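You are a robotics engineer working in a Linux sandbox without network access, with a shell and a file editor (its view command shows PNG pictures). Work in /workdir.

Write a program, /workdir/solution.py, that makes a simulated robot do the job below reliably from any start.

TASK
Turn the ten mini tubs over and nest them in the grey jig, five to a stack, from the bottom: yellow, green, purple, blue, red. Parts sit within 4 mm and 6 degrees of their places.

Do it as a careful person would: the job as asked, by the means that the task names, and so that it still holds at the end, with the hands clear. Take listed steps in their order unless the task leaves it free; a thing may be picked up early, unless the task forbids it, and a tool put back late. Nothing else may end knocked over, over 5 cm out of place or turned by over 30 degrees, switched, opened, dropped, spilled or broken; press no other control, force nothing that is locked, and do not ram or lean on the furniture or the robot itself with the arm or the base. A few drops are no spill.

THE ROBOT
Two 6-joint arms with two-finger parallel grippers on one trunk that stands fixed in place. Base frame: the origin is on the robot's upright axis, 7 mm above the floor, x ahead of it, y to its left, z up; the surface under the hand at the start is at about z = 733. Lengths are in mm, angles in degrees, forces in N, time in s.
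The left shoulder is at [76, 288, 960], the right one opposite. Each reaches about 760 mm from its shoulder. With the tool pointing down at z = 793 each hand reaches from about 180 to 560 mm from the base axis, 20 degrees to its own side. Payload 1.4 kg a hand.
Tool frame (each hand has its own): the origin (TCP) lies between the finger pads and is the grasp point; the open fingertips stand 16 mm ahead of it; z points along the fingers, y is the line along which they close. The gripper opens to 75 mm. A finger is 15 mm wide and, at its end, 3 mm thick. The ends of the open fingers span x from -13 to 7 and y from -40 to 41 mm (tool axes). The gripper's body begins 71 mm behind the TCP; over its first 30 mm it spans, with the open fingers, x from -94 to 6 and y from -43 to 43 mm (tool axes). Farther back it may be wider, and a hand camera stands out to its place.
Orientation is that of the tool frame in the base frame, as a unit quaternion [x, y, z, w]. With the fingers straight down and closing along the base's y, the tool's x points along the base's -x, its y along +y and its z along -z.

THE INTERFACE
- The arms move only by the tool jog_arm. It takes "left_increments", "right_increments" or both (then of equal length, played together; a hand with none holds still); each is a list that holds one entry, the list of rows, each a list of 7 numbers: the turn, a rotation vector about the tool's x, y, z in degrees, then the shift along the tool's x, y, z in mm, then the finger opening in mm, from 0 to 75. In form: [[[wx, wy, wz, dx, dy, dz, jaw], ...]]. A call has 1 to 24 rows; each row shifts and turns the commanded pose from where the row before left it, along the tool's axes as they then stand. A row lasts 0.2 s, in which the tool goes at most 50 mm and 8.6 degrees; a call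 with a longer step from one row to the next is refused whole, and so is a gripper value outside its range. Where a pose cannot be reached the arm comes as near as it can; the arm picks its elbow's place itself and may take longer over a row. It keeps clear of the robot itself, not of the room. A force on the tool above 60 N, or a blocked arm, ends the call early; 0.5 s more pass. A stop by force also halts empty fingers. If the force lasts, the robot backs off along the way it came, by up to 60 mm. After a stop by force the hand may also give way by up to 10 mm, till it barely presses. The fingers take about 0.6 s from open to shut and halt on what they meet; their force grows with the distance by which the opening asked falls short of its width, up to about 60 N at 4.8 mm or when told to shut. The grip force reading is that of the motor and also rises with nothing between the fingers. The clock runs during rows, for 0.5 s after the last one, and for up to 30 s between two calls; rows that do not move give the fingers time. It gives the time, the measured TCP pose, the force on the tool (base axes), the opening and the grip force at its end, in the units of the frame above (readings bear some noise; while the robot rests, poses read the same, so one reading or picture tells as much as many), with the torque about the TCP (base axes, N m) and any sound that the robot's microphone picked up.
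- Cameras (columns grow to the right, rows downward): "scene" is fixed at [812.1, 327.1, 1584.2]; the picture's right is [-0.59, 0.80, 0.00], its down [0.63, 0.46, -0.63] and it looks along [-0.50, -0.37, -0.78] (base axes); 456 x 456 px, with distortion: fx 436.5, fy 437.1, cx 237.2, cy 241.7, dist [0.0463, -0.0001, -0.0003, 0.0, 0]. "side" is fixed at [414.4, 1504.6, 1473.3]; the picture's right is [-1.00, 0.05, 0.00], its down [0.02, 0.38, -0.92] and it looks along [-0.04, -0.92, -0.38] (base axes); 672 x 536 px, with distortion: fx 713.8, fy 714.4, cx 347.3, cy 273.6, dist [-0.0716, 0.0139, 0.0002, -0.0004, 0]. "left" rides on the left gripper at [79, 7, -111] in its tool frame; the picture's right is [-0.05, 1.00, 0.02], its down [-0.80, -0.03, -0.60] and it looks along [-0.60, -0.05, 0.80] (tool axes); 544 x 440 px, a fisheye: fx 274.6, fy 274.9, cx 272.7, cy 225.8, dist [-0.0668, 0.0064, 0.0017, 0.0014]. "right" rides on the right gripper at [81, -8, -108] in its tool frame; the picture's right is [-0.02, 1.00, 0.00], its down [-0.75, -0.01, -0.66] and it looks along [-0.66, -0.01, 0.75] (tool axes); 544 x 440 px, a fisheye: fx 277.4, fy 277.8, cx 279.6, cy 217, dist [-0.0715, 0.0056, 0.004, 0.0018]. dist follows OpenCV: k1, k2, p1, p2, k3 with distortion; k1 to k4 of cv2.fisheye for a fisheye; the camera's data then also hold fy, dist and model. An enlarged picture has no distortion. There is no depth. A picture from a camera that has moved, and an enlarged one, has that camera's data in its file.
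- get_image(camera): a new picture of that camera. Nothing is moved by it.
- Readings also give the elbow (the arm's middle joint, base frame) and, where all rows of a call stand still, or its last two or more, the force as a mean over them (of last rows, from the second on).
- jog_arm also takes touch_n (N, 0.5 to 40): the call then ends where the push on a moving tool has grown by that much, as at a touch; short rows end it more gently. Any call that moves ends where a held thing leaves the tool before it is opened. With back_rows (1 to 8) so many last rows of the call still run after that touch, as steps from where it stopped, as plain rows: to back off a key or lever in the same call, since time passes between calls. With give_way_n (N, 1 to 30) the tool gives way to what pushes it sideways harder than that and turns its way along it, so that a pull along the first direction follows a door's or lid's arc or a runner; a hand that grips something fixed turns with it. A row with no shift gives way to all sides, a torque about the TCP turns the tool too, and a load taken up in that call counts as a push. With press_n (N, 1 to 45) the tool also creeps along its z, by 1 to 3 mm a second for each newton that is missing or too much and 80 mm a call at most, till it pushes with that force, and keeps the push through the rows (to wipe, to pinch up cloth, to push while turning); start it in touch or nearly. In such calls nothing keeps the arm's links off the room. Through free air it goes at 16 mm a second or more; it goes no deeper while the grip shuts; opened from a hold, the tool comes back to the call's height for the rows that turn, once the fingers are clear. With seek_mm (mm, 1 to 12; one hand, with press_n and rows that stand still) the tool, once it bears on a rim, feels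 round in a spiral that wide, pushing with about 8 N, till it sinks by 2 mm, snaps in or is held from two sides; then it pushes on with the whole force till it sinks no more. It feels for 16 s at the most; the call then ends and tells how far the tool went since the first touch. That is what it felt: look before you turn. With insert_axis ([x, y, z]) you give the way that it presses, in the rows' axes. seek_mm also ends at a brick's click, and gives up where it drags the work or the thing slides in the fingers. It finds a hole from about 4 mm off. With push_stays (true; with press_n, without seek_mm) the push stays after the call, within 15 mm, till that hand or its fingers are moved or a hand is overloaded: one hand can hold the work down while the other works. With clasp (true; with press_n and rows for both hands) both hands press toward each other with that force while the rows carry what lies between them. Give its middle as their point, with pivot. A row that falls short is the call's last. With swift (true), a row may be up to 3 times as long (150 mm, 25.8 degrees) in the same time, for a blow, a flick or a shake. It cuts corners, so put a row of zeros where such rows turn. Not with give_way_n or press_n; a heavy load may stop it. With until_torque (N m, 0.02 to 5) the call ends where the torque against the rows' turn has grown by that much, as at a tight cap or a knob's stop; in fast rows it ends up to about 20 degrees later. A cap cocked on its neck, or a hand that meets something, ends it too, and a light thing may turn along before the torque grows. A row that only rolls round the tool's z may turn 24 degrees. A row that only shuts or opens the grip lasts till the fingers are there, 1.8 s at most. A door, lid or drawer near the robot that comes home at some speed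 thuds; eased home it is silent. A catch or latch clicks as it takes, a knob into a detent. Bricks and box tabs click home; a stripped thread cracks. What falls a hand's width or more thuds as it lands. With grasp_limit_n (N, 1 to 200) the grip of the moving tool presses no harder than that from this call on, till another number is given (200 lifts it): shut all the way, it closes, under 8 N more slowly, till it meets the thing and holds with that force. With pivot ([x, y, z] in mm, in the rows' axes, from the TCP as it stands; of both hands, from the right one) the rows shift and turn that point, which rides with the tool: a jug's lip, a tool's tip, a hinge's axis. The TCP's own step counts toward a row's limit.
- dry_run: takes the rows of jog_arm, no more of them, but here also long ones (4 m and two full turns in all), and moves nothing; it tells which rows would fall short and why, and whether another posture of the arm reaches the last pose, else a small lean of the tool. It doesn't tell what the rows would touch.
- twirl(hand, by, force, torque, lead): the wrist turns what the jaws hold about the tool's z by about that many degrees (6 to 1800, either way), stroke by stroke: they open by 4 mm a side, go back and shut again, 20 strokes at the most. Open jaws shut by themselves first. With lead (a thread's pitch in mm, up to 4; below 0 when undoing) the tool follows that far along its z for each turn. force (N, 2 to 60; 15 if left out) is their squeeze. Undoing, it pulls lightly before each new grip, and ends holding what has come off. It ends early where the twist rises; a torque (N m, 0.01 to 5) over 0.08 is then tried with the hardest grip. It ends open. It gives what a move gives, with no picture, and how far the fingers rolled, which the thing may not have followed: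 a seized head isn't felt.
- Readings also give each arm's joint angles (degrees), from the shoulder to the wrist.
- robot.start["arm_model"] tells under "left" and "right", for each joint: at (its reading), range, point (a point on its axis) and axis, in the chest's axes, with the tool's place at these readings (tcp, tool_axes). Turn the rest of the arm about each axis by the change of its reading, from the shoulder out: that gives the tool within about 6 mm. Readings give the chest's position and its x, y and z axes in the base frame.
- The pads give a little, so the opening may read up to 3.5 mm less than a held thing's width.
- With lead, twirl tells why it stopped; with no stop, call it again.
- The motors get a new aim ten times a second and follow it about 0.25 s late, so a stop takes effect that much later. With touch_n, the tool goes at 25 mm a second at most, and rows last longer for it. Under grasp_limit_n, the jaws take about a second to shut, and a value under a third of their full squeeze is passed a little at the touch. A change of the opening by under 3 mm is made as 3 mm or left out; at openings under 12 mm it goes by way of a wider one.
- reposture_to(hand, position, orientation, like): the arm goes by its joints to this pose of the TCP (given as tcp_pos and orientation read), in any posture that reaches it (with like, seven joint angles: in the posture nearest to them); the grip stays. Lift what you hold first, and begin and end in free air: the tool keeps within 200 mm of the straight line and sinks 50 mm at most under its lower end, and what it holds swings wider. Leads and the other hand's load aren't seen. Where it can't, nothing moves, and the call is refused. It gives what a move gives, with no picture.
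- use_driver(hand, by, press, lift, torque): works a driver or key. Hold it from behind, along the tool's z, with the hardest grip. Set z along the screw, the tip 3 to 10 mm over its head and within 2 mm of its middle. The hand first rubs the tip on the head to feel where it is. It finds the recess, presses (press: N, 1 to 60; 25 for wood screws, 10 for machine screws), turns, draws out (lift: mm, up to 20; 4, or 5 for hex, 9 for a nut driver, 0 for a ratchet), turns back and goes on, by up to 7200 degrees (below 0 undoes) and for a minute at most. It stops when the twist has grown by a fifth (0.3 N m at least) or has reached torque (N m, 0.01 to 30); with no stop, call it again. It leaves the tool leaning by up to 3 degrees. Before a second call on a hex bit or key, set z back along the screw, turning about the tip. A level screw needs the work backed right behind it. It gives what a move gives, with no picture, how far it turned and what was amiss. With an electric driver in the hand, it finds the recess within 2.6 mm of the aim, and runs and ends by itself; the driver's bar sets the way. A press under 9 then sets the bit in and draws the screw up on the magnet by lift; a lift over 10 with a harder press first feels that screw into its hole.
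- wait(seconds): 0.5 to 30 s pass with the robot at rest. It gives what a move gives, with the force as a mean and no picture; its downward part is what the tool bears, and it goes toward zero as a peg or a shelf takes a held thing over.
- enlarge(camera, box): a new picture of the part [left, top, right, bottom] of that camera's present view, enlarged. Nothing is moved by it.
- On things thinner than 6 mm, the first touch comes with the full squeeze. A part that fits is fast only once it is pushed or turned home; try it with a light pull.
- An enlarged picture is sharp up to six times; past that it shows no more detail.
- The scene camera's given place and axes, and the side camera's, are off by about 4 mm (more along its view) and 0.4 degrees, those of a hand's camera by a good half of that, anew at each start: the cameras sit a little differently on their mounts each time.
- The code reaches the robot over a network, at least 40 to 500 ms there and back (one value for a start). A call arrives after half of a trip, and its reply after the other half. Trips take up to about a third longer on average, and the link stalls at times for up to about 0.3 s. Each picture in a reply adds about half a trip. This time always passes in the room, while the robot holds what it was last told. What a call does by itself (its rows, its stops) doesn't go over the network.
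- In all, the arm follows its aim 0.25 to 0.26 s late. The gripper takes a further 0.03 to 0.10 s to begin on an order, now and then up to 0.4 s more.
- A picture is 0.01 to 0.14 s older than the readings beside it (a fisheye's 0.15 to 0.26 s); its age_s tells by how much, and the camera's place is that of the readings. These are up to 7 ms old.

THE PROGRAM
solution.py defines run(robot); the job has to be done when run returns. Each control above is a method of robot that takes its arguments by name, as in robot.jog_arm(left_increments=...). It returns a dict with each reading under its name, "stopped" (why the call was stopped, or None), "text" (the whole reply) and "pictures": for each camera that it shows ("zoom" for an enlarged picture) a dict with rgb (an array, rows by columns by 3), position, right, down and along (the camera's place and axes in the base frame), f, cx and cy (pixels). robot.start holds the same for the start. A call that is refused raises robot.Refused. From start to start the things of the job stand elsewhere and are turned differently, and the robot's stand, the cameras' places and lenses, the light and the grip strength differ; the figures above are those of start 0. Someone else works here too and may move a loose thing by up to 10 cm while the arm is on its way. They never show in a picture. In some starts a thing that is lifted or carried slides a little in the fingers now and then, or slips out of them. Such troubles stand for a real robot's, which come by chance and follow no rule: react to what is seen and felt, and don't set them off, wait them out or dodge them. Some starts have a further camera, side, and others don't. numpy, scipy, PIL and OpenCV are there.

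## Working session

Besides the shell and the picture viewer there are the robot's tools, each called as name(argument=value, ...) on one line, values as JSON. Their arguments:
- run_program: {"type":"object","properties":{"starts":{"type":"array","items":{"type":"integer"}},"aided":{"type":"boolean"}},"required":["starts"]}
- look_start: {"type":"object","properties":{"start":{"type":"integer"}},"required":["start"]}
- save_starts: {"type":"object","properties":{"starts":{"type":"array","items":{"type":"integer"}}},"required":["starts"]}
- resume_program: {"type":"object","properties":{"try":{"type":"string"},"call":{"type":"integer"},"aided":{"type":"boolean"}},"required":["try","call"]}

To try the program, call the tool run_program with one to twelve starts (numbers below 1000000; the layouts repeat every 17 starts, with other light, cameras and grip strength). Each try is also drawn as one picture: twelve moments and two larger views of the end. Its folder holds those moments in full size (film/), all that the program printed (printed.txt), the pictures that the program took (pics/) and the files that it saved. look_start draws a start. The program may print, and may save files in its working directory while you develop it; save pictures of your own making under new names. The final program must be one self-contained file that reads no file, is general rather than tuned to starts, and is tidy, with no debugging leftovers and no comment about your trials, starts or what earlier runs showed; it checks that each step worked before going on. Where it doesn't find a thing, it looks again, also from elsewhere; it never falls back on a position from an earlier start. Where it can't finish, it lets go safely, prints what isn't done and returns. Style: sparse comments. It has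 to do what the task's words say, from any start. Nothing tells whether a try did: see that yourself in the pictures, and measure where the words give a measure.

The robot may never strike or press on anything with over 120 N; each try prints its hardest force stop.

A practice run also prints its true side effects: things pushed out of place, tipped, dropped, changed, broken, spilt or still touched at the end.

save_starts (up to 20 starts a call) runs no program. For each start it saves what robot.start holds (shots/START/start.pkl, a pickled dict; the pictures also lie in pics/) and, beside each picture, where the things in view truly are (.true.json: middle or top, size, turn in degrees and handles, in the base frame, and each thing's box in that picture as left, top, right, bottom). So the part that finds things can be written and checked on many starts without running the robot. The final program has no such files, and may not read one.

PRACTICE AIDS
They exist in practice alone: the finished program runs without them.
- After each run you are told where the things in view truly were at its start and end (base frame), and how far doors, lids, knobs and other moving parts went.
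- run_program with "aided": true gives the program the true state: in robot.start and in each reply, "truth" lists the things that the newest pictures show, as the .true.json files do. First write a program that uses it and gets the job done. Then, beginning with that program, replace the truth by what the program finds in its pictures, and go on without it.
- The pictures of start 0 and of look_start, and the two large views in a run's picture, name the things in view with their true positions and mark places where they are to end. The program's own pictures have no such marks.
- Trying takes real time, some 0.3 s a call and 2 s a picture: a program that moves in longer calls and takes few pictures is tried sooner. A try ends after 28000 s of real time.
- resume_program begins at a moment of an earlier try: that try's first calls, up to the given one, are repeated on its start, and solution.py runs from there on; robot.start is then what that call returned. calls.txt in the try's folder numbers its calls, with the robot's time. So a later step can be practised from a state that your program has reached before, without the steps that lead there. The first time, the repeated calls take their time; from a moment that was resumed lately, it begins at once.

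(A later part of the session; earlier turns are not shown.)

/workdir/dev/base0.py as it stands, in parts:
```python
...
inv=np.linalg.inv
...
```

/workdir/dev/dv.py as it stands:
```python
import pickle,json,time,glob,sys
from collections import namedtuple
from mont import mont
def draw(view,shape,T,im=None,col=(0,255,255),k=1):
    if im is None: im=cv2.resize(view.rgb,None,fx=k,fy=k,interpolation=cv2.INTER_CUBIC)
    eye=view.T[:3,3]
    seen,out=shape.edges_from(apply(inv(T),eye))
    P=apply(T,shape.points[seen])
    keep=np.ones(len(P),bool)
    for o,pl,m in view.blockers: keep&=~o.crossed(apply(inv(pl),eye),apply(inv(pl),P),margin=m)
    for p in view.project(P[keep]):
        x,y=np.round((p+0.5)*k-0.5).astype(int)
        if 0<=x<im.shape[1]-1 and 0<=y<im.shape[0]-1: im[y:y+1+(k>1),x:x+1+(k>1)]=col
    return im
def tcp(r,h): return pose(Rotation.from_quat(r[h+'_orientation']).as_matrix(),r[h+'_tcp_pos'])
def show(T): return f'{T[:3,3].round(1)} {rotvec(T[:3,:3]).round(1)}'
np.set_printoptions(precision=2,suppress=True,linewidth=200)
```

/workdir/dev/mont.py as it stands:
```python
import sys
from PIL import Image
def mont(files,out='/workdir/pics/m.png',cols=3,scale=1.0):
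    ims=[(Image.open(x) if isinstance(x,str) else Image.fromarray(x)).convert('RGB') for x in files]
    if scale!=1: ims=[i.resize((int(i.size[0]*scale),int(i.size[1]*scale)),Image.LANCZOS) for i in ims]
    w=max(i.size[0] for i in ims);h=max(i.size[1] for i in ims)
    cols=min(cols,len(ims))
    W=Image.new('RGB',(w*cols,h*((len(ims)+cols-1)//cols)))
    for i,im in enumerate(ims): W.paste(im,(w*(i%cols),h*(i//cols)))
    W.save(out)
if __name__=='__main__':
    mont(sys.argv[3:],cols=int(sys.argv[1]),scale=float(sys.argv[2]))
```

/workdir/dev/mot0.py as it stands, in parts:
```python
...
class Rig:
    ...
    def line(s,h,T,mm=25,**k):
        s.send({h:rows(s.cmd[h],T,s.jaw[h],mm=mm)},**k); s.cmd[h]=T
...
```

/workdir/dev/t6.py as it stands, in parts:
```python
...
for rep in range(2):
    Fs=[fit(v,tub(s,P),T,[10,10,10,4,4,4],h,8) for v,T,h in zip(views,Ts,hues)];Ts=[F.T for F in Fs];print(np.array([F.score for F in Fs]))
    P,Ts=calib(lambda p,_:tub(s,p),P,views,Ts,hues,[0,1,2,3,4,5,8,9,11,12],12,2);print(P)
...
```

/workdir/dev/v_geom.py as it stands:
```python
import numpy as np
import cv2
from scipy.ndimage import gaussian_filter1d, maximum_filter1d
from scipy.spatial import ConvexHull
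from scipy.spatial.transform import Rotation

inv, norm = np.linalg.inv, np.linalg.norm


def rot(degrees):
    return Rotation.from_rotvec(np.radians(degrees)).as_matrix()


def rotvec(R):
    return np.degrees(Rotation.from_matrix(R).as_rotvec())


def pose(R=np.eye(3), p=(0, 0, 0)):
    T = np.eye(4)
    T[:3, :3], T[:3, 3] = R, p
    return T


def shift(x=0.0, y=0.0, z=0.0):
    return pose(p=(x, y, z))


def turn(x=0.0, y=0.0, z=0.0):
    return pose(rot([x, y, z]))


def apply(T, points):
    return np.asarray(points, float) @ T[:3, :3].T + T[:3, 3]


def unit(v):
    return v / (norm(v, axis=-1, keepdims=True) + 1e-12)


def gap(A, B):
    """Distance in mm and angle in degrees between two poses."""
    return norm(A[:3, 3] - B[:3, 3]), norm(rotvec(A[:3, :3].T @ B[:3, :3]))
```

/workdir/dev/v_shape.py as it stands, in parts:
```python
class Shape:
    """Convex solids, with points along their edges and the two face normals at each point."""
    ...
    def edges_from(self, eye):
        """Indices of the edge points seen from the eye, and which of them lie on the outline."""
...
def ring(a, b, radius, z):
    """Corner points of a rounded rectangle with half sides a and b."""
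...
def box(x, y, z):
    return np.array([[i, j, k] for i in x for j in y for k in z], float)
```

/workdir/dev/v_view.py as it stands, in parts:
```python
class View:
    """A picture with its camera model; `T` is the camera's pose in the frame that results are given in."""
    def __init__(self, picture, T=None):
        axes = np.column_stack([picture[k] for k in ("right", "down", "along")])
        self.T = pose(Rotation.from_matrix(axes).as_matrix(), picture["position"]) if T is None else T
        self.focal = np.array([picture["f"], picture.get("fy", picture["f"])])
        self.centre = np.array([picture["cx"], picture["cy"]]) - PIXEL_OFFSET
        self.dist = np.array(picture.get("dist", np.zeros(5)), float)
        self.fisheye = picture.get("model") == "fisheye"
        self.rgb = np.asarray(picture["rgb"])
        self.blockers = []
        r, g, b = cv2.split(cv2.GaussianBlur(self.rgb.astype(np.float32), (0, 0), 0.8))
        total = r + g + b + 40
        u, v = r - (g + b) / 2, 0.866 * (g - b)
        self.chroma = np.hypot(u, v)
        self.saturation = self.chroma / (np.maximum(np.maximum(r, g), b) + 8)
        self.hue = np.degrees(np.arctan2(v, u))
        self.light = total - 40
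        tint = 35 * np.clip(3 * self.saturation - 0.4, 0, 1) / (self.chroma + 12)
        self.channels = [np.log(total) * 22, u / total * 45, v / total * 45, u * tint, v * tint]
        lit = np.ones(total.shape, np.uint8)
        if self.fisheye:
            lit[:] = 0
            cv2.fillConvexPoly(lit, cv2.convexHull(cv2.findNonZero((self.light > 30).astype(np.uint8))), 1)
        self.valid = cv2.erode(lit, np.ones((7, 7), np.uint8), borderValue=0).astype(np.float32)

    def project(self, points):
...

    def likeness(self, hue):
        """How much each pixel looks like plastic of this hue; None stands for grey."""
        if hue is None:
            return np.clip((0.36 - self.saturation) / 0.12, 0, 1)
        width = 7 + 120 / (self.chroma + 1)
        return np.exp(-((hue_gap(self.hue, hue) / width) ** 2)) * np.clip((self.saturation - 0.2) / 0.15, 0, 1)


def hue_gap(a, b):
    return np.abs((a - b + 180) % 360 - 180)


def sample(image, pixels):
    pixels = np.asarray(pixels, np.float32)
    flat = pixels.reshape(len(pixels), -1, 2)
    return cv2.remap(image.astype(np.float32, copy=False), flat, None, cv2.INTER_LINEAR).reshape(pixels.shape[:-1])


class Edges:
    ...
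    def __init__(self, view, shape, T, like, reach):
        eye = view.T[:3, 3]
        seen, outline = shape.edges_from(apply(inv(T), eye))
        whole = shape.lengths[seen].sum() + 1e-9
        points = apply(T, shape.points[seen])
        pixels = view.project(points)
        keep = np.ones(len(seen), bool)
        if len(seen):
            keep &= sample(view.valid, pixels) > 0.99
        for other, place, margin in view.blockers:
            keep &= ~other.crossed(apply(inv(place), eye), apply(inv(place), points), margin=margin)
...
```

run_program(starts=[4,6,7], aided=true)

```text
start 4: the program ran to its end; ended at 60 s after 40 calls; force stops 0; side effects: none; picture: runs/007_start4/film.png
truly, at the start (base frame, mm): mini tub middle [459.0, 198.0, 757.0], turned -16.0 degrees; mini tub middle [460.0, -316.0, 757.0], turned -10.0 degrees; mini tub middle [243.0, -46.0, 757.0], turned -87.0 degrees; mini tub middle [255.0, 382.0, 757.0], turned -18.0 degrees; mini tub middle [286.0, 243.0, 757.0], turned 13.0 degrees; mini tub middle [389.0, -176.0, 757.0], turned -1.0 degrees; mini tub middle [241.0, -195.0, 757.0], turned -3.0 degrees; mini tub middle [484.0, 363.0, 757.0], turned -9.0 degrees; mini tub middle [238.0, 105.0, 757.0], turned -95.0 degrees; mini tub middle [285.0, -375.0, 757.0], turned -24.0 degrees; leaflet middle [661.0, -13.0, 873.0], turned -94.0 degrees
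truly, at the end (base frame, mm): mini tub middle [459.0, 198.0, 757.0], turned -16.0 degrees; mini tub middle [460.0, -316.0, 757.0], turned -10.0 degrees; mini tub middle [243.0, -46.0, 757.0], turned -87.0 degrees; mini tub middle [255.0, 382.0, 757.0], turned -18.0 degrees; mini tub middle [286.0, 243.0, 757.0], turned 13.0 degrees; mini tub middle [389.0, -176.0, 757.0], turned -1.0 degrees; mini tub middle [241.0, -195.0, 757.0], turned -3.0 degrees; mini tub middle [484.0, 363.0, 757.0], turned -9.0 degrees; mini tub middle [238.0, 105.0, 757.0], turned -95.0 degrees; mini tub middle [285.0, -375.0, 757.0], turned -24.0 degrees; leaflet middle [661.0, -13.0, 873.0], turned -94.0 degrees
joint right [-32.6   1.4  98.7  79.9  90.  -32.7] 8.06165917145583
joint left [28.1 31.4 86.9 43.8 99.3 26.6] 44.15949413216426
3 [-0.3  1.4 -0.6 -1.7 -1.4 -1.1] [-0.3  1.4 -0.6 -1.4 -1.  -0.8] [-0.3  1.4 -0.6 -1.4 -1.  -0.8]
-3 [ 0.4 -1.7  1.8  1.3  1.6  1.2] [ 0.4 -1.7  1.8  1.1  0.9  0.7] [ 0.4 -1.7  1.8  1.1  0.9  0.7]
-4 [ 0.3 -1.4  1.3  1.5  0.9  0.9] [ 0.2 -1.4  1.4  1.1  0.7  0.7] [ 0.2 -1.4  1.4  1.1  0.7  0.7]
0 [ 0.   2.2 -1.3 -1.3 -1.3 -1. ] [-0.1  2.1 -1.  -1.1 -1.  -0.7] [-0.1  2.1 -1.  -1.1 -1.  -0.7]
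joint left [ -0.   -0.9 124.   56.8  90.   -0. ] 31.15084314833836
3 [-0.3  1.3 -1.2 -1.1 -1.3 -0.8] [-0.2  1.3 -1.2 -0.9 -0.9 -0.5] [-0.2  1.3 -1.2 -0.9 -0.9 -0.5]
-3 [ 0.6 -1.1  1.5  1.2  1.5  1.4] [ 0.6 -0.9  1.5  0.9  1.   0.8] [ 0.6 -0.9  1.5  0.9  1.   0.8]
-4 [ 0.9 -1.   1.3  1.2  1.4  1.2] [ 0.6 -0.7  1.2  1.1  1.   0.9] [ 0.6 -0.7  1.2  1.1  1.   0.9]
0 [-0.4  1.6 -1.2 -1.3 -1.4 -0.9] [-0.1  1.6 -1.2 -1.  -0.8 -0.5] [-0.1  1.6 -1.2 -1.  -0.8 -0.5]
joint left [ 19.8  14.6 147.9 -72.5  39.8  90. ] 15.488463323283085
3 [-0.7  1.6 -1.2 -0.9 -1.6 -1.7] [-0.7  1.5 -1.2 -0.7 -1.1 -1.2] [-0.7  1.5 -1.2 -0.7 -1.1 -1.2]
-3 [ 0.3 -0.9  0.9  2.   1.4  1.2] [ 0.3 -0.9  0.9  1.5  0.7  0.8] [ 0.3 -0.9  0.9  1.5  0.7  0.8]
-4 [ 0.4 -1.2  0.9  2.   0.8  0.7] [ 0.4 -1.2  0.9  1.9  0.6  0.6] [ 0.4 -1.2  0.9  1.9  0.6  0.6]
0 [-0.6  1.4 -1.1 -1.  -1.6 -1.4] [-0.6  1.3 -0.9 -0.9 -1.  -1.1] [-0.6  1.3 -0.9 -0.9 -1.  -1.1]

start 6: the program ran to its end; ended at 63 s after 40 calls; force stops 0; side effects: none; picture: runs/007_start6/film.png
truly, at the start (base frame, mm): mini tub middle [437.0, 274.0, 762.0], turned 27.0 degrees; mini tub middle [571.0, -267.0, 762.0], turned 0.0 degrees; mini tub middle [284.0, -69.0, 762.0], turned -76.0 degrees; mini tub middle [224.0, 370.0, 762.0], turned 12.0 degrees; mini tub middle [236.0, 254.0, 762.0], turned 20.0 degrees; mini tub middle [520.0, -140.0, 762.0], turned 16.0 degrees; mini tub middle [329.0, -214.0, 762.0], turned 10.0 degrees; mini tub middle [452.0, 409.0, 762.0], turned 24.0 degrees; mini tub middle [245.0, 101.0, 762.0], turned -60.0 degrees; mini tub middle [359.0, -379.0, 762.0], turned 39.0 degrees; leaflet middle [716.0, 68.0, 864.0], turned -72.0 degrees
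truly, at the end (base frame, mm): mini tub middle [437.0, 274.0, 762.0], turned 27.0 degrees; mini tub middle [571.0, -267.0, 762.0], turned 0.0 degrees; mini tub middle [284.0, -69.0, 762.0], turned -76.0 degrees; mini tub middle [224.0, 370.0, 762.0], turned 12.0 degrees; mini tub middle [236.0, 254.0, 762.0], turned 20.0 degrees; mini tub middle [520.0, -140.0, 762.0], turned 16.0 degrees; mini tub middle [329.0, -214.0, 762.0], turned 10.0 degrees; mini tub middle [452.0, 409.0, 762.0], turned 24.0 degrees; mini tub middle [245.0, 101.0, 762.0], turned -60.0 degrees; mini tub middle [359.0, -379.0, 762.0], turned 39.0 degrees; leaflet middle [716.0, 68.0, 864.0], turned -72.0 degrees
joint right [-32.7   1.3  98.8  79.9  90.  -32.7] 8.074535758003378
joint left [28.1 31.4 86.9 43.8 99.3 26.7] 44.16061097454632
3 [-0.3  1.9 -0.8 -1.  -1.5 -1.2] [-0.3  1.9 -0.8 -1.  -1.  -0.8] [-0.3  1.9 -0.8 -1.  -1.  -0.8]
-3 [ 0.3 -1.3  1.   1.4  1.3  1.4] [ 0.3 -1.2  1.   1.3  0.8  1. ] [ 0.3 -1.2  1.   1.3  0.8  1. ]
-4 [ 0.4 -1.4  1.   1.4  1.1  1.2] [ 0.4 -1.4  1.   1.3  0.9  1. ] [ 0.4 -1.4  1.   1.3  0.9  1. ]
0 [-0.3  2.2 -0.6 -1.1 -1.5 -1.4] [-0.2  1.9 -0.6 -1.1 -1.2 -1.1] [-0.2  1.9 -0.6 -1.1 -1.2 -1.1]
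joint left [  0.   -0.9 124.1  56.8  90.   -0. ] 31.152652405907716
3 [-0.4  1.2 -0.9 -0.9 -1.3 -1. ] [-0.4  1.2 -0.9 -0.7 -1.1 -0.9] [-0.4  1.2 -0.9 -0.7 -1.1 -0.9]
-3 [ 0.5 -1.1  1.1  1.3  1.3  1.2] [ 0.5 -1.   1.1  1.2  0.9  0.8] [ 0.5 -1.   1.1  1.2  0.9  0.8]
-4 [ 0.4 -0.9  1.1  1.1  1.2  1. ] [ 0.4 -0.9  1.1  1.1  1.   0.9] [ 0.4 -0.9  1.1  1.1  1.   0.9]
0 [-0.6  1.2 -0.8 -0.9 -1.2 -1.1] [-0.6  1.1 -0.6 -0.8 -1.1 -1. ] [-0.6  1.1 -0.6 -0.8 -1.1 -1. ]
joint left [ 19.8  14.6 147.9 -72.5  39.8  90. ] 15.507951792664983
3 [-0.4  1.6 -0.6 -0.9 -1.4 -1.2] [-0.4  1.6 -0.6 -0.9 -1.2 -0.6] [-0.4  1.6 -0.6 -0.9 -1.2 -0.6]
-3 [ 0.3 -0.6  0.9  0.9  1.5  1.8] [ 0.3 -0.5  0.9  0.3  0.9  1.3] [ 0.3 -0.5  0.9  0.3  0.9  1.3]
-4 [ 0.4 -1.3  1.   1.3  1.1  1. ] [ 0.4 -1.3  1.   1.3  1.   0.9] [ 0.4 -1.3  1.   1.3  1.   0.9]
0 [-0.5  1.5 -0.9 -1.1 -1.6 -1.4] [-0.5  1.5 -0.9 -1.1 -1.2 -0.6] [-0.5  1.5 -0.9 -1.1 -1.2 -0.6]

start 7: the program ran to its end; ended at 62 s after 40 calls; force stops 0; side effects: none; picture: runs/007_start7/film.png
truly, at the start (base frame, mm): mini tub middle [577.0, 140.0, 771.0], turned -19.0 degrees; mini tub middle [490.0, -424.0, 771.0], turned -5.0 degrees; mini tub middle [304.0, -131.0, 771.0], turned -98.0 degrees; mini tub middle [392.0, 325.0, 771.0], turned -10.0 degrees; mini tub middle [384.0, 191.0, 771.0], turned -45.0 degrees; mini tub middle [484.0, -290.0, 771.0], turned -30.0 degrees; mini tub middle [298.0, -265.0, 771.0], turned -14.0 degrees; mini tub middle [658.0, 249.0, 771.0], turned -30.0 degrees; mini tub middle [349.0, 23.0, 771.0], turned -91.0 degrees; mini tub middle [302.0, -402.0, 771.0], turned 3.0 degrees
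truly, at the end (base frame, mm): mini tub middle [577.0, 140.0, 771.0], turned -19.0 degrees; mini tub middle [490.0, -424.0, 771.0], turned -5.0 degrees; mini tub middle [304.0, -131.0, 771.0], turned -98.0 degrees; mini tub middle [392.0, 325.0, 771.0], turned -10.0 degrees; mini tub middle [384.0, 191.0, 771.0], turned -45.0 degrees; mini tub middle [484.0, -290.0, 771.0], turned -30.0 degrees; mini tub middle [298.0, -265.0, 771.0], turned -14.0 degrees; mini tub middle [658.0, 249.0, 771.0], turned -30.0 degrees; mini tub middle [349.0, 23.0, 771.0], turned -91.0 degrees; mini tub middle [302.0, -402.0, 771.0], turned 3.0 degrees
joint right [-32.6   1.3  98.8  79.9  90.  -32.6] 8.091256402696942
joint left [28.1 31.5 86.9 43.8 99.3 26.6] 44.1672180175622
3 [-0.2  2.1 -1.3 -0.5 -1.6 -1. ] [-0.2  2.1 -1.3 -0.3 -1.3 -0.6] [-0.2  2.1 -1.3 -0.3 -1.3 -0.6]
-3 [ 0.  -1.3  0.5  1.6  1.4  0.8] [ 0.  -1.2  0.5  1.5  0.9  0.4] [ 0.  -1.2  0.5  1.5  0.9  0.4]
-4 [ 0.2 -1.4  0.7  1.7  1.   0.7] [ 0.2 -1.3  0.6  1.5  0.8  0.6] [ 0.2 -1.3  0.6  1.5  0.8  0.6]
0 [-0.1  2.5 -0.8 -1.1 -1.5 -1.2] [-0.1  2.2 -0.8 -0.9 -1.1 -0.8] [-0.1  2.2 -0.8 -0.9 -1.1 -0.8]
joint left [ -0.   -0.8 124.   56.8  90.   -0. ] 31.174879722987505
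3 [-0.6  0.9 -0.9 -0.6 -1.3 -1.4] [-0.6  0.8 -0.9 -0.4 -1.  -0.9] [-0.6  0.8 -0.9 -0.4 -1.  -0.9]
-3 [ 0.1 -1.2  1.2  1.3  1.6  0.7] [ 0.1 -1.1  0.9  1.2  1.2  0.4] [ 0.1 -1.1  0.9  1.2  1.2  0.4]
-4 [ 0.4 -1.   1.3  1.3  1.2  0.6] [ 0.4 -1.   1.3  0.9  1.   0.5] [ 0.4 -1.   1.3  0.9  1.   0.5]
0 [-0.4  1.3 -1.4 -0.6 -1.5 -0.9] [-0.2  1.3 -1.4 -0.4 -1.  -0.5] [-0.2  1.3 -1.4 -0.4 -1.  -0.5]
joint left [ 19.7  14.6 147.9 -72.5  39.7  90. ] 15.499363210867315
3 [-0.   0.5 -0.8  0.2 -1.1 -1.4] [-0.   0.4 -0.8  0.2 -0.6 -1. ] [-0.   0.4 -0.8  0.2 -0.6 -1. ]
-3 [ 0.5 -1.4  0.9  2.2  1.8  1.2] [ 0.5 -1.4  0.9  1.7  1.3  0.7] [ 0.5 -1.4  0.9  1.7  1.3  0.7]
-4 [ 0.6 -1.5  0.9  2.   1.3  0.8] [ 0.6 -1.5  0.9  1.9  1.2  0.5] [ 0.6 -1.5  0.9  1.9  1.2  0.5]
0 [-0.   1.2 -1.1 -0.7 -1.2 -1.1] [-0.   1.2 -1.1 -0.7 -0.9 -0.5] [-0.   1.2 -1.1 -0.7 -0.9 -0.5]
```

```bash
cd /workdir/dev; mkdir -p src; 
cat > src/00_head.py <<'EOF'
"""Turn ten mini tubs over and nest them in the jig.

One hand takes a tub by its base and holds it out; the other takes it by the rim and sets it in the
jig. Each step is guided and checked by fitting models of the tubs and the jig to the pictures.
"""

from collections import namedtuple
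from itertools import product

import cv2
import numpy as np
from scipy.ndimage import gaussian_filter1d, maximum_filter1d
from scipy.spatial import ConvexHull
from scipy.spatial.transform import Rotation

ORDER = ("yellow", "green", "purple", "blue", "red")
HUES = {"yellow": 52, "green": 140, "purple": -52, "blue": -146, "red": 7}

# Half sizes in mm at scale 1. A tub's frame is at its middle, x along it, z toward its opening.
TUB = np.array([65.0, 43.0, 28.0])
BASE = np.array([50.1, 28.7])
DRAFT = 0.177
PLATE = np.array([74.5, 113.5, 4.5])
POCKET_Y = 63.0
NEST_STEP = 8.0

TIP = 16.0
PIXEL_OFFSET = 0.5
TRIALS = np.random.default_rng(0).normal(size=(1500, 6))

EOF
tail -n +7 v_geom.py > src/10_geom.py
cp v_shape.py src/20_shape.py; cat >> src/20_shape.py <<'EOF'


def tub_shape(scale):
    a, b, h = TUB
    body = np.r_[ring(*BASE, 7.3, -h), ring(a - 4.3, b - 4.5, 7.4, h - 1)]
    rim = np.r_[ring(a, b, 12.8, h - 5.6), ring(a - 0.8, b - 0.8, 12, h)]
    mouth = ring(a - 5.7, b - 5.7, 7, h) * scale
    lines = [(p, q, UP, UP * 1e-3) for p, q in zip(mouth, np.roll(mouth, -1, 0))]
    return Shape([body * scale, rim * scale], lines)


def jig_shape(scale):
    """The jig's frame is in the middle of the plate's top, x along the pockets."""
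    a, b, thickness = PLATE
    section = ((0, 0), (1.3, 7.8), (4.7, 11.9), (11.7, 11.9), (11.7, 0))
    solids = [box((-a, a), (-b, b), (-thickness, 0))]
    for y, side in product((-POCKET_Y, POCKET_Y), (-1, 1)):
        solids.append([(end, y + side * (29.8 + u), z) for u, z in section for end in (-40.4, 40.4)])
        solids.append([(side * (51.6 + u), y + end, z) for u, z in section for end in (-18.7, 18.7)])
    return Shape([np.array(s) * scale for s in solids], spacing=6.0)


def finger_shape(opening):
    """Both fingers and the gripper's body, in the tool frame."""
    finger = [(x, y, TIP) for x in (-7, 7) for y in (0, 3)] + [(x, y, -60) for x in (-62, 7) for y in (0, 28)]
    fingers = [[(x, side * (opening / 2 + y), z) for x, y, z in finger] for side in (-1, 1)]
    return Shape(fingers + [box((-94, 7), (-45, 45), (-100, -60))], spacing=100)
EOF
sed -i 's/^inv, norm = .*/inv, norm = np.linalg.inv, np.linalg.norm\nUP = np.array([0.0, 0.0, 1.0])/' src/10_geom.py
cp v_view.py src/30_view.py
cat > src/35_find.py <<'EOF'


def rectangles(view, height, half, area, count):
    """Likely poses of a level rectangle with these half sides; area is (x0, x1, y0, y1)."""
    cell = 2.0
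    x, y = np.meshgrid(np.arange(*area[:2], cell), np.arange(*area[2:], cell))
    pixels = view.project(np.dstack([x, y, np.full_like(x, height)]))
    valid = cv2.erode(sample(view.valid, pixels), np.ones((3, 3)))
    flat = np.stack([cv2.GaussianBlur(sample(c, pixels), (0, 0), 0.6) for c in view.channels])
    dy, dx = np.gradient(flat, axis=(1, 2))
    size = int(norm(half) / cell) + 2
    yaws, scores = np.arange(0, 180, 7.5), []
    for yaw in yaws:
        axes, sides = rot([0, 0, yaw])[:2, :2].T.astype(np.float32), []
        slopes = [norm(dx * axis[0] + dy * axis[1], axis=0) for axis in axes]
        for k in (0, 1):
            edge = np.maximum(slopes[k] - slopes[1 - k], 0) ** 2 * valid
            edge = cv2.dilate(edge / (edge + 1.5), np.ones((3, 3)))
            for sign in (-1, 1):
                ends = size + (sign * half[k] * axes[k] + np.outer([-0.85, 0.85], half[1 - k] * axes[1 - k])) / cell
                kernel = np.zeros((2 * size + 1, 2 * size + 1), np.float32)
                cv2.line(kernel, *ends.round().astype(int).tolist(), 1)
                sides.append(cv2.filter2D(edge, -1, kernel / kernel.sum(), borderType=cv2.BORDER_CONSTANT))
        scores.append(np.mean(sides, 0) + 0.3 * np.min(sides, 0))
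    score, which = np.max(scores, 0), np.argmax(scores, 0)
    return x, y, yaws[which], score, pixels
EOF
cat > load.py <<'EOF'
import glob
for f in sorted(glob.glob('/workdir/dev/src/*.py')): exec(compile(open(f).read(),f,'exec'))
exec(open('/workdir/dev/dv.py').read())
EOF
cat > t9.py <<'EOF'
exec(open('load.py').read())
ims=[]
for s in (8,14,5):
    st=pickle.load(open(f'../shots/{s}/start.pkl','rb'));v=View(st['pictures']['scene'])
    t=time.time();x,y,yaw,sc,px=rectangles(v,733+56,BASE,(150,760,-650,650),1);print(time.time()-t)
    ims.append(cv2.remap(v.rgb,px.astype(np.float32),None,1));ims.append(np.dstack([np.clip((sc-0.4)*300,0,255).astype(np.uint8)]*3))
mont(ims,cols=6,scale=0.85)
EOF
python3 t9.py
```

```text
1.1497564315795898
1.2083237171173096
1.1584804058074951
```

View /workdir/pics/m.png

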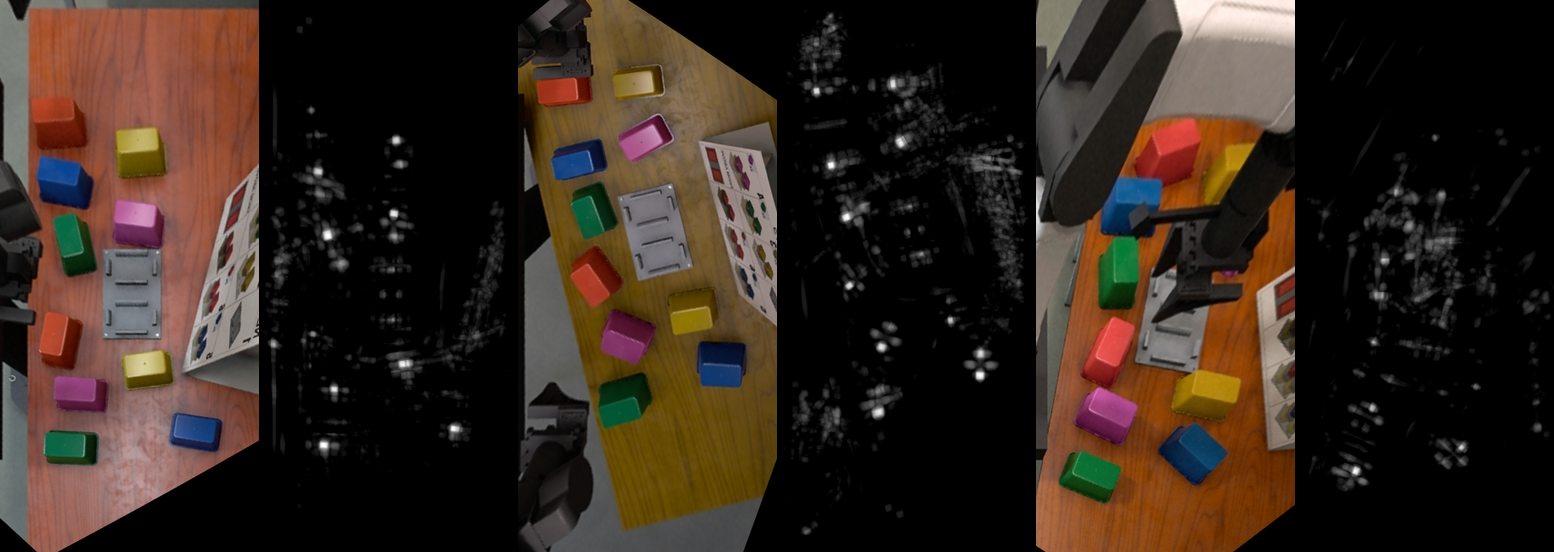

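```bash
cd /workdir/dev; cat > src/35_find.py <<'EOF'


def edge_maps(view):
    """For twelve directions, how near each pixel is to an edge that runs that way."""
    dy, dx = np.gradient(np.stack(view.channels), axis=(1, 2))
    slopes = [norm(dx * np.cos(a) + dy * np.sin(a), axis=0) for a in np.radians(np.arange(12, dtype=np.float32) * 15)]
    maps = []
    for k in range(12):
        edge = np.maximum(slopes[(k + 6) % 12] - slopes[k], 0) ** 2 * view.valid
        maps.append(cv2.blur(cv2.dilate(edge / (edge + 1.0), np.ones((5, 5) if view.fisheye else (3, 3))), (3, 3)))
    return np.array(maps)


def search(view, shape, stances, area, count, grey=False):
    """Likely poses of a shape that rests in one of these stances within area (x0, x1, y0, y1)."""
    cell = 72
    maps = edge_maps(view)
    paint = view.likeness(None) if grey else np.exp(5j * np.radians(view.hue)) * (1 - view.likeness(None))
    limit = np.array(view.valid.shape[::-1]) - 1
    slides = np.array(list(product(np.arange(-cell / 2, cell / 2, 4), repeat=2)))
    found = []
    for x, y in product(np.arange(area[0] + cell / 2, area[1], cell), np.arange(area[2] + cell / 2, area[3], cell)):
        if not view.shows((x, y, stances[0][2, 3]), 25):
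            continue
        for stance in stances:
            T = shift(x, y) @ stance
            seen, _ = shape.edges_from(apply(inv(T), view.T[:3, 3]))
            points = apply(T, shape.points[seen[::3]])
            pixels = view.project(points)
            along = view.project(points + shape.tangents[seen[::3]] @ T[:3, :3].T) - pixels
            bins = np.round(np.degrees(np.arctan2(along[:, 1], along[:, 0])) / 15).astype(int) % 12
            flow = np.stack([view.project(points + d) - pixels for d in np.eye(3)[:2]])
            moved = pixels + np.tensordot(slides, flow, 1)
            inner = 0.7 * moved[:, ::3] + 0.3 * moved.mean(1, keepdims=True)
            moved, inner = (np.clip(p + 0.5, 0, limit).astype(int) for p in (moved, inner))
            weight = norm(along, axis=1)
            scores = maps[bins, moved[..., 1], moved[..., 0]] @ weight / weight.sum()
            scores *= np.abs(paint[inner[..., 1], inner[..., 0]].mean(1)) ** 3
            found.append((scores.max(), shift(*slides[scores.argmax()]) @ T))
    chosen = []
    for _, T in sorted(found, key=lambda item: -item[0]):
        if all(gap(T, other)[0] > 30 or T[:3, 2] @ other[:3, 2] < 0.5 for other in chosen):
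            chosen.append(T)
            if len(chosen) == count:
                break
    return chosen


def inner_hue(view, shape, T):
    """The hue within a shape's outline, and the share of its pixels that have it."""
    mask = np.zeros(view.valid.shape, np.uint8)
    corners = view.project(apply(T, shape.solids[0] * 0.85))
    cv2.fillConvexPoly(mask, cv2.convexHull(corners.round().astype(np.int32)), 1)
    inside = (mask > 0) & (view.valid > 0)
    coloured = inside & (view.saturation > 0.3)
    if coloured.sum() < 20:
        return 0.0, 0.0
    hue = np.median((view.hue[coloured] - 175) % 360) - 185
    return hue, view.likeness(hue)[inside].mean()


def colour_of(hue):
    return min(HUES, key=lambda name: hue_gap(hue, HUES[name]))
EOF
python3 - <<'EOF'
p='src/30_view.py';s=open(p).read()
s=s.replace('''    def likeness(self''','''    def shows(self, point, beyond=0):
        pixel = self.project(point)
        return bool(np.all((pixel > -beyond) & (pixel < np.array(self.valid.shape[::-1]) + beyond)))

    def likeness(self''')
open(p,'w').write(s)
EOF
cat > t9.py <<'EOF'
exec(open('load.py').read())
ims=[]
for s in map(int,sys.argv[1:]):
    st=pickle.load(open(f'../shots/{s}/start.pkl','rb'));v=View(st['pictures']['scene'])
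    sc=1
    for rep in range(2):
        S=tub_shape(sc);t=time.time()
        C=search(v,S,[shift(z=733+28*sc)@turn(z=a)@turn(x=180) for a in range(0,180,10)],(150,760,-650,650),16 if rep else 6);t1=time.time()
        o=[]
        for T in C:
            hue,sh=inner_hue(v,S,T)
            if rep: F=fit(v,S,T,[4,4,2,.5,.5,4],hue,1)
            else:
                eye=v.T[:3,3]
                F=max((fit(v,S,pose(T[:3,:3],eye+(T[:3,3]-eye)*k),[8,8,8,.5,.5,4],hue,1) for k in (0.94,0.97,1,1.03,1.06)),key=lambda F:F.score)
            o.append((F,*inner_hue(v,S,F.T)))
        if not rep:
            ss=np.array([(v.T[2,3]-761)/(v.T[2,3]-F.T[2,3]) for F,_,_ in o]);sc=np.median(ss);print(s,ss*100,t1-t,time.time()-t1)
    print('  ',' '.join(f'{colour_of(h)[0]}{F.score:.2f}/{F.edges:.2f}/{sh:.1f}' for F,h,sh in o))
    im=None
    for F,h,sh in o: im=draw(v,S,F.T,im,(0,255,255) if F.score>0.3 else (255,255,255))
    J=jig_shape(sc);C=search(v,J,[shift(z=737.5)@turn(z=a) for a in range(-90,90,6)],(250,650,-300,300),3,True)
    Fs=[fit(v,J,T,[4,4,2,.5,.5,3],None,2) for T in C];print('   jig',[round(F.score,2) for F in Fs],show(Fs[0].T));draw(v,J,Fs[0].T,im,(255,0,0))
    ims.append(im)
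mont(ims,cols=3)
EOF
python3 t9.py 4 6 7 8 14 5
```

```text
4 [ 97.87  95.08  99.29  97.09 100.31  96.79] 2.7858917713165283 0.7754883766174316
   b0.43/0.71/0.9 r0.48/0.61/0.9 r0.70/0.83/0.9 y0.56/0.71/0.9 y0.37/0.42/1.0 p0.46/0.71/0.7 p0.23/0.35/0.8 y0.27/0.36/1.0 y0.19/0.23/1.0 y0.22/0.25/1.0 y0.21/0.24/1.0 y0.21/0.34/0.8 y0.19/0.21/1.0 y0.20/0.23/1.0 g0.29/0.65/0.6 y0.19/0.22/0.9
   jig [np.float64(0.49), np.float64(0.19), np.float64(0.2)] [406.5  10.4 738.5] [ 0.2 -0.2 -4.1]
6 [106.77 106.06 105.85 106.72 106.25 101.27] 2.9085488319396973 0.7865004539489746
   r0.71/0.84/0.9 r0.56/0.68/0.9 y0.59/0.73/0.9 b0.45/0.68/0.8 y0.49/0.65/0.9 g0.33/0.55/0.8 y0.23/0.30/0.9 y0.31/0.37/1.0 y0.15/0.17/1.0 y0.12/0.18/1.0 p0.44/0.79/0.6 y0.26/0.40/0.8 y0.22/0.27/1.0 y0.11/0.13/1.0 y0.10/0.14/1.0 g0.14/0.40/0.2
   jig [np.float64(0.48), np.float64(0.15), np.float64(0.16)] [413.6  37.7 738.9] [ 0.3  0.  11.7]
7 [106.34 104.18 103.14 103.98 103.72  94.19] 3.338408946990967 0.8682224750518799
   r0.56/0.74/1.0 y0.55/0.66/1.0 y0.60/0.78/0.9 b0.40/0.63/0.8 p0.53/0.69/0.9 p0.30/0.44/0.9 r0.49/0.62/0.9 r0.31/0.37/1.0 r0.30/0.37/0.9 r0.17/0.23/1.0 b0.15/0.28/0.8 r0.30/0.40/0.8 r0.09/0.20/0.4 r0.18/0.31/0.6 r0.24/0.39/0.8 b0.15/0.30/0.3
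   jig [np.float64(0.49), np.float64(0.21), np.float64(0.15)] [499.2 -54.8 739.5] [ 0.5 -0.4 -7.2]
8 [97.17 96.94 96.89 97.16 96.6  94.64] 3.128190040588379 0.758718729019165
   y0.60/0.75/1.0 r0.46/0.83/1.0 r0.44/0.72/1.0 b0.47/0.82/0.8 y0.60/0.75/0.8 b0.38/0.63/0.8 r0.29/0.47/1.0 r0.25/0.39/1.0 p0.49/0.77/0.8 r0.20/0.31/1.0 g0.26/0.44/0.6 g0.08/0.41/0.3 p0.46/0.92/0.7 r0.15/0.25/0.9 r0.18/0.27/0.9 r0.30/0.39/1.0
   jig [np.float64(0.42), np.float64(0.14), np.float64(0.14)] [450.9  15.7 742.2] [-1.1  0.3  0.1]
14 [ 94.45  94.24  94.03  94.34 103.62 103.17] 3.4983856678009033 0.8964204788208008
   r0.70/0.86/1.0 y0.47/0.74/0.9 r0.45/0.58/1.0 b0.47/0.76/0.8 y0.23/0.30/1.0 y0.45/0.71/0.8 y0.24/0.31/1.0 p0.30/0.56/0.7 p0.48/0.83/0.6 b0.37/0.76/0.7 y0.31/0.42/1.0 y0.24/0.31/1.0 y0.26/0.31/1.0 y0.22/0.30/1.0 y0.21/0.31/0.9 y0.14/0.23/1.0
   jig [np.float64(0.47), np.float64(0.24), np.float64(0.16)] [462.8 -83.6 741.9] [  0.8   0.3 -13.9]
5 [106.64 106.15 106.35 105.59 105.85  99.75] 3.1905627250671387 0.8162763118743896
   p0.62/0.81/0.9 r0.63/0.76/1.0 y0.63/0.78/1.0 b0.44/0.77/0.8 r0.50/0.63/0.9 r0.34/0.41/1.0 b0.39/0.66/0.7 r0.22/0.31/0.9 y0.20/0.34/0.8 r0.30/0.36/1.0 y0.18/0.25/0.8 p0.21/0.41/0.6 r0.19/0.23/1.0 r0.19/0.28/0.8 r0.21/0.29/0.9 r0.18/0.25/1.0
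   jig [np.float64(0.43), np.float64(0.17), np.float64(0.14)] [505.4  62.2 737.5] [-0.1  0.  10.6]
```

View /workdir/pics/m.png

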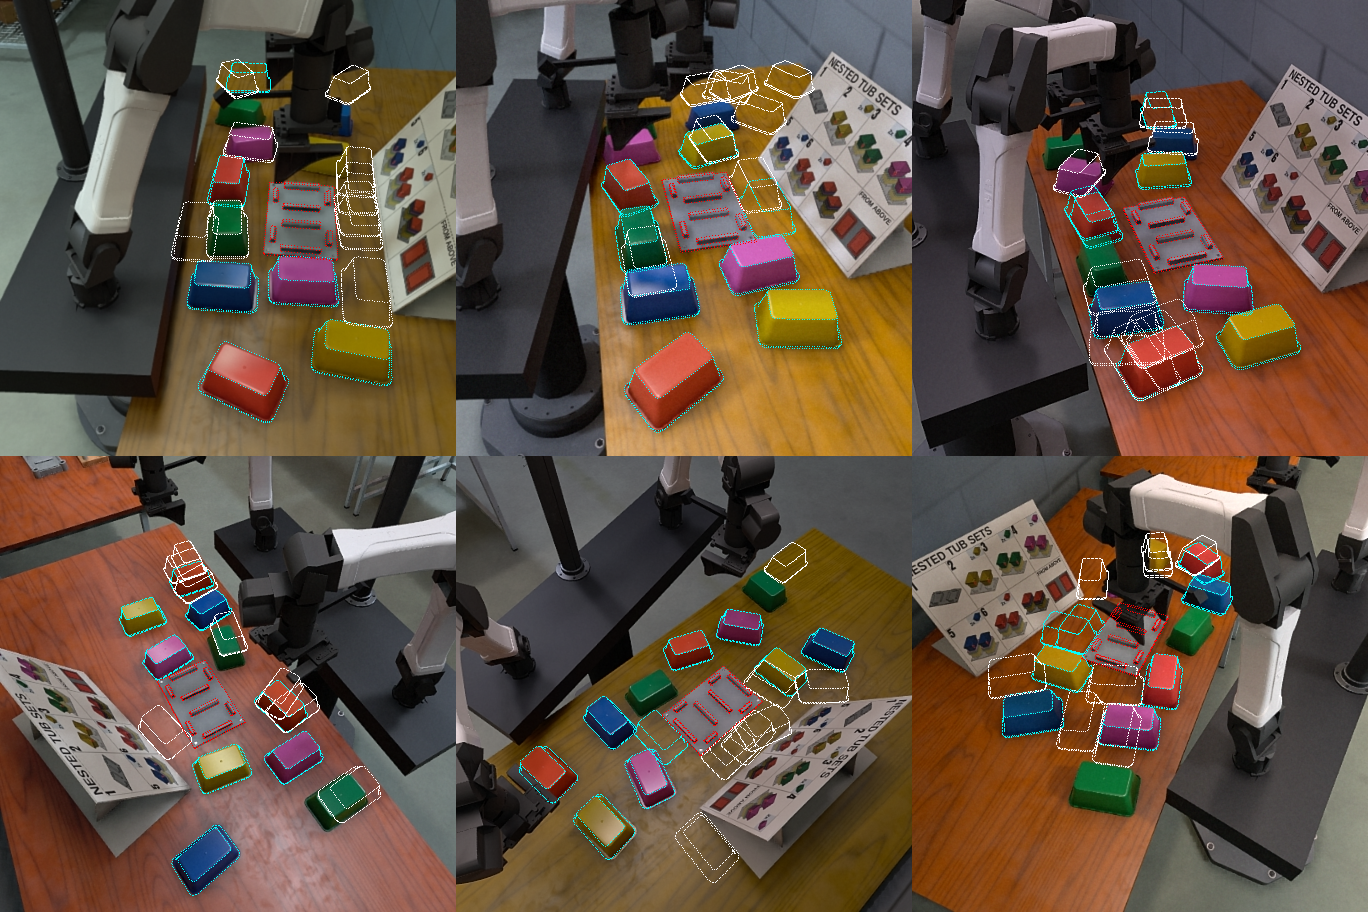

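```bash
cd /workdir/dev; python3 - <<'EOF'
p='src/30_view.py';s=open(p).read()
s=s.replace('''        self.hue = np.degrees(np.arctan2(v, u))
        self.light = total - 40
        tint = 35 * np.clip(3 * self.saturation - 0.4, 0, 1) / (self.chroma + 12)
        self.channels = [np.log(total) * 22, u / total * 45, v / total * 45, u * tint, v * tint]
''','''        # The hue circle is stretched from red to yellow, where tubs and wood have to be told apart.
        self.hue = np.interp(np.degrees(np.arctan2(v, u)), (-180, -5, 65, 180), (-120, 0, 160, 240)).astype(np.float32)
        self.light = total - 40
        tint = 18 * np.clip(3 * self.saturation - 0.4, 0, 1) * self.chroma / (self.chroma + 12)
        angle = np.radians(self.hue)
        self.channels = [np.log(total) * 22, u / total * 45, v / total * 45, tint * np.cos(angle), tint * np.sin(angle)]
''')
s=s.replace("width = 7 + 120 / (self.chroma + 1)","width = 16 + 200 / (self.chroma + 1)")
open(p,'w').write(s)
p='src/35_find.py';s=open(p).read()
s=s.replace("np.exp(5j","np.exp(3j").replace("hue = np.median((view.hue[coloured] - 175) % 360) - 185","hue = np.median(view.hue[coloured])")
s=s.replace("seen, _ = shape.edges_from","seen, outline = shape.edges_from")
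open(p,'w').write(s)
p='src/00_head.py';s=open(p).read()
s=s.replace('''{"yellow": 52, "green": 140, "purple": -52, "blue": -146, "red": 7}''','''{"yellow": 128, "green": 208, "purple": -32, "blue": -96, "red": 28}''')
open(p,'w').write(s)
s=open('t9.py').read()
s=s.replace("{F.score:.2f}/{F.edges:.2f}/{sh:.1f}' for F,h,sh in o)","{h:.0f}:{F.score*100:.0f}/{F.edges*100:.0f}' for F,h,sh in sorted(o,key=lambda a:-a[0].score)[:12])").replace("print(s,ss*100,t1-t,time.time()-t1)","print(s,round(sc,3),end='')").replace("[round(F.score,2) for F in Fs]","np.array([F.score for F in Fs])").replace("F.score>0.3 ","F.score>0.33 and F.edges>.5 ").replace("mont(ims,cols=3)","mont(ims[:6],cols=3)")
open('t9.py','w').write(s)
EOF
python3 t9.py 0 1 2 3 8 14 5 9 10 11 12 13 15 16
```

```text
0 0.999   y145:62/82 p-36:61/74 p-40:55/79 r25:55/71 b-95:54/65 g221:41/68 b-98:37/50 y133:27/52 y122:27/35 y119:27/34 y120:20/32 y114:20/31
   jig [0.49 0.12 0.14] [406.7 -79.5 739.9] [-0.5  0.2 -7.2]
1 1.034   b-95:67/81 r20:67/81 p-41:66/86 g220:65/85 r24:56/69 y139:55/81 p-39:55/67 y131:50/73 b-95:46/57 g225:45/73 b-96:35/46 p-38:31/42
   jig [0.47 0.13 0.11] [556.9 -19.1 740.1] [-1.   0.2 -2.3]
2 0.977   r29:72/87 b-100:71/88 y124:66/79 g214:65/83 y131:65/79 b-98:64/79 p-27:64/74 p-29:64/79 g219:63/91 r30:50/63 b-98:31/38 p-27:28/38
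   jig [0.5  0.15 0.13] [ 574.1 -112.8  739.5] [ -0.6  -0.1 -12.4]
3 1.026   y133:71/89 r23:70/86 p-31:66/80 p-30:66/82 y135:61/78 g216:59/87 b-101:51/66 r76:29/36 r68:28/37 r75:27/33 r72:26/31 r72:25/31
   jig [0.5 0.2 0.2] [555.1  21.6 737.5] [-0.1 -0.  -0.2]
8 0.968   b-94:68/85 p-25:63/83 y126:62/77 y126:56/70 b-94:55/69 p-25:54/71 g220:47/82 r36:45/82 r38:45/73 g225:31/61 r35:26/43 r38:25/37
   jig [0.42 0.13 0.14] [450.8  15.4 742. ] [-0.9  0.4  0.2]
14 0.942   r32:70/85 p-18:66/78 b-93:61/77 b-95:61/78 g220:58/86 g213:57/83 p-22:48/65 y116:46/71 r33:46/60 y110:40/65 y115:26/31 y96:22/28
   jig [0.48 0.24 0.16] [462.5 -83.1 741.4] [  0.7   0.2 -13.9]
5 1.064   r15:65/79 p-23:64/75 y114:63/80 b-101:60/77 g209:59/79 g213:56/87 r18:50/64 b-102:50/69 r70:34/40 r70:31/37 r70:22/31 r67:19/23
   jig [0.43 0.16 0.15] [505.6  62.  737.6] [-0.  -0.  10.6]
9 0.965   r27:75/90 p-25:72/86 r28:70/84 p-23:65/77 b-99:59/72 y129:52/65 y128:52/70 b-99:51/63 g212:41/63 p-22:32/42 y110:28/33 p-21:27/34
   jig [0.52 0.15 0.14] [508.7 126.4 736.7] [-0.2  0.  12.9]
10 1.06   p-19:57/70 y142:57/70 b-97:56/70 g206:50/70 p-17:49/58 r43:45/54 g215:37/53 y104:33/49 p-15:26/32 y107:24/29 y99:23/28 y106:20/25
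   jig [0.41 0.18 0.17] [385.8 -47.1 741.5] [-1.1  0.  -7. ]
11 1.017   r43:64/75 p-23:62/76 b-94:61/74 b-93:58/70 g220:58/77 r40:54/70 p-21:52/61 g216:51/70 y142:48/59 y82:30/37 b-93:30/43 b-91:29/40
   jig [0.49 0.18 0.14] [488.3 -68.4 740.1] [ -0.3   0.2 -10.5]
12 0.984   p-31:69/89 p-30:65/78 g205:65/82 r21:58/74 r24:58/74 y134:56/71 g214:52/69 y132:41/61 b-98:30/42 g214:30/47 y119:27/33 y109:27/34
   jig [0.51 0.13 0.16] [485.6  14.4 739.2] [ 0.6 -0.1 10.3]
13 1.034   r29:61/74 r30:60/74 p-24:58/71 p-26:58/71 b-96:56/71 g213:56/77 y131:53/75 b-98:52/69 y134:45/72 g222:37/69 r68:31/37 g207:30/43
   jig [0.48 0.21 0.22] [422.2 107.7 741.9] [-0.8  0.4  9.3]
15 1.016   y115:68/88 p-22:67/80 r24:65/79 b-97:65/80 g216:63/84 p-23:60/70 y118:60/75 r25:51/63 p-23:27/38 r60:24/36 r58:24/33 r60:21/27
   jig [0.5  0.14 0.16] [540.9  63.3 738.9] [ 0.6  0.  10.6]
16 1.069   b-97:60/79 p-26:54/66 g222:52/76 r28:51/65 y126:46/62 r25:40/52 g218:36/51 b-95:30/44 p-25:29/39 g222:27/42 r74:22/28 r75:21/26
   jig [0.33 0.12 0.2 ] [423.1  -2.1 742.4] [-1.8 -0.3 -7.4]
```

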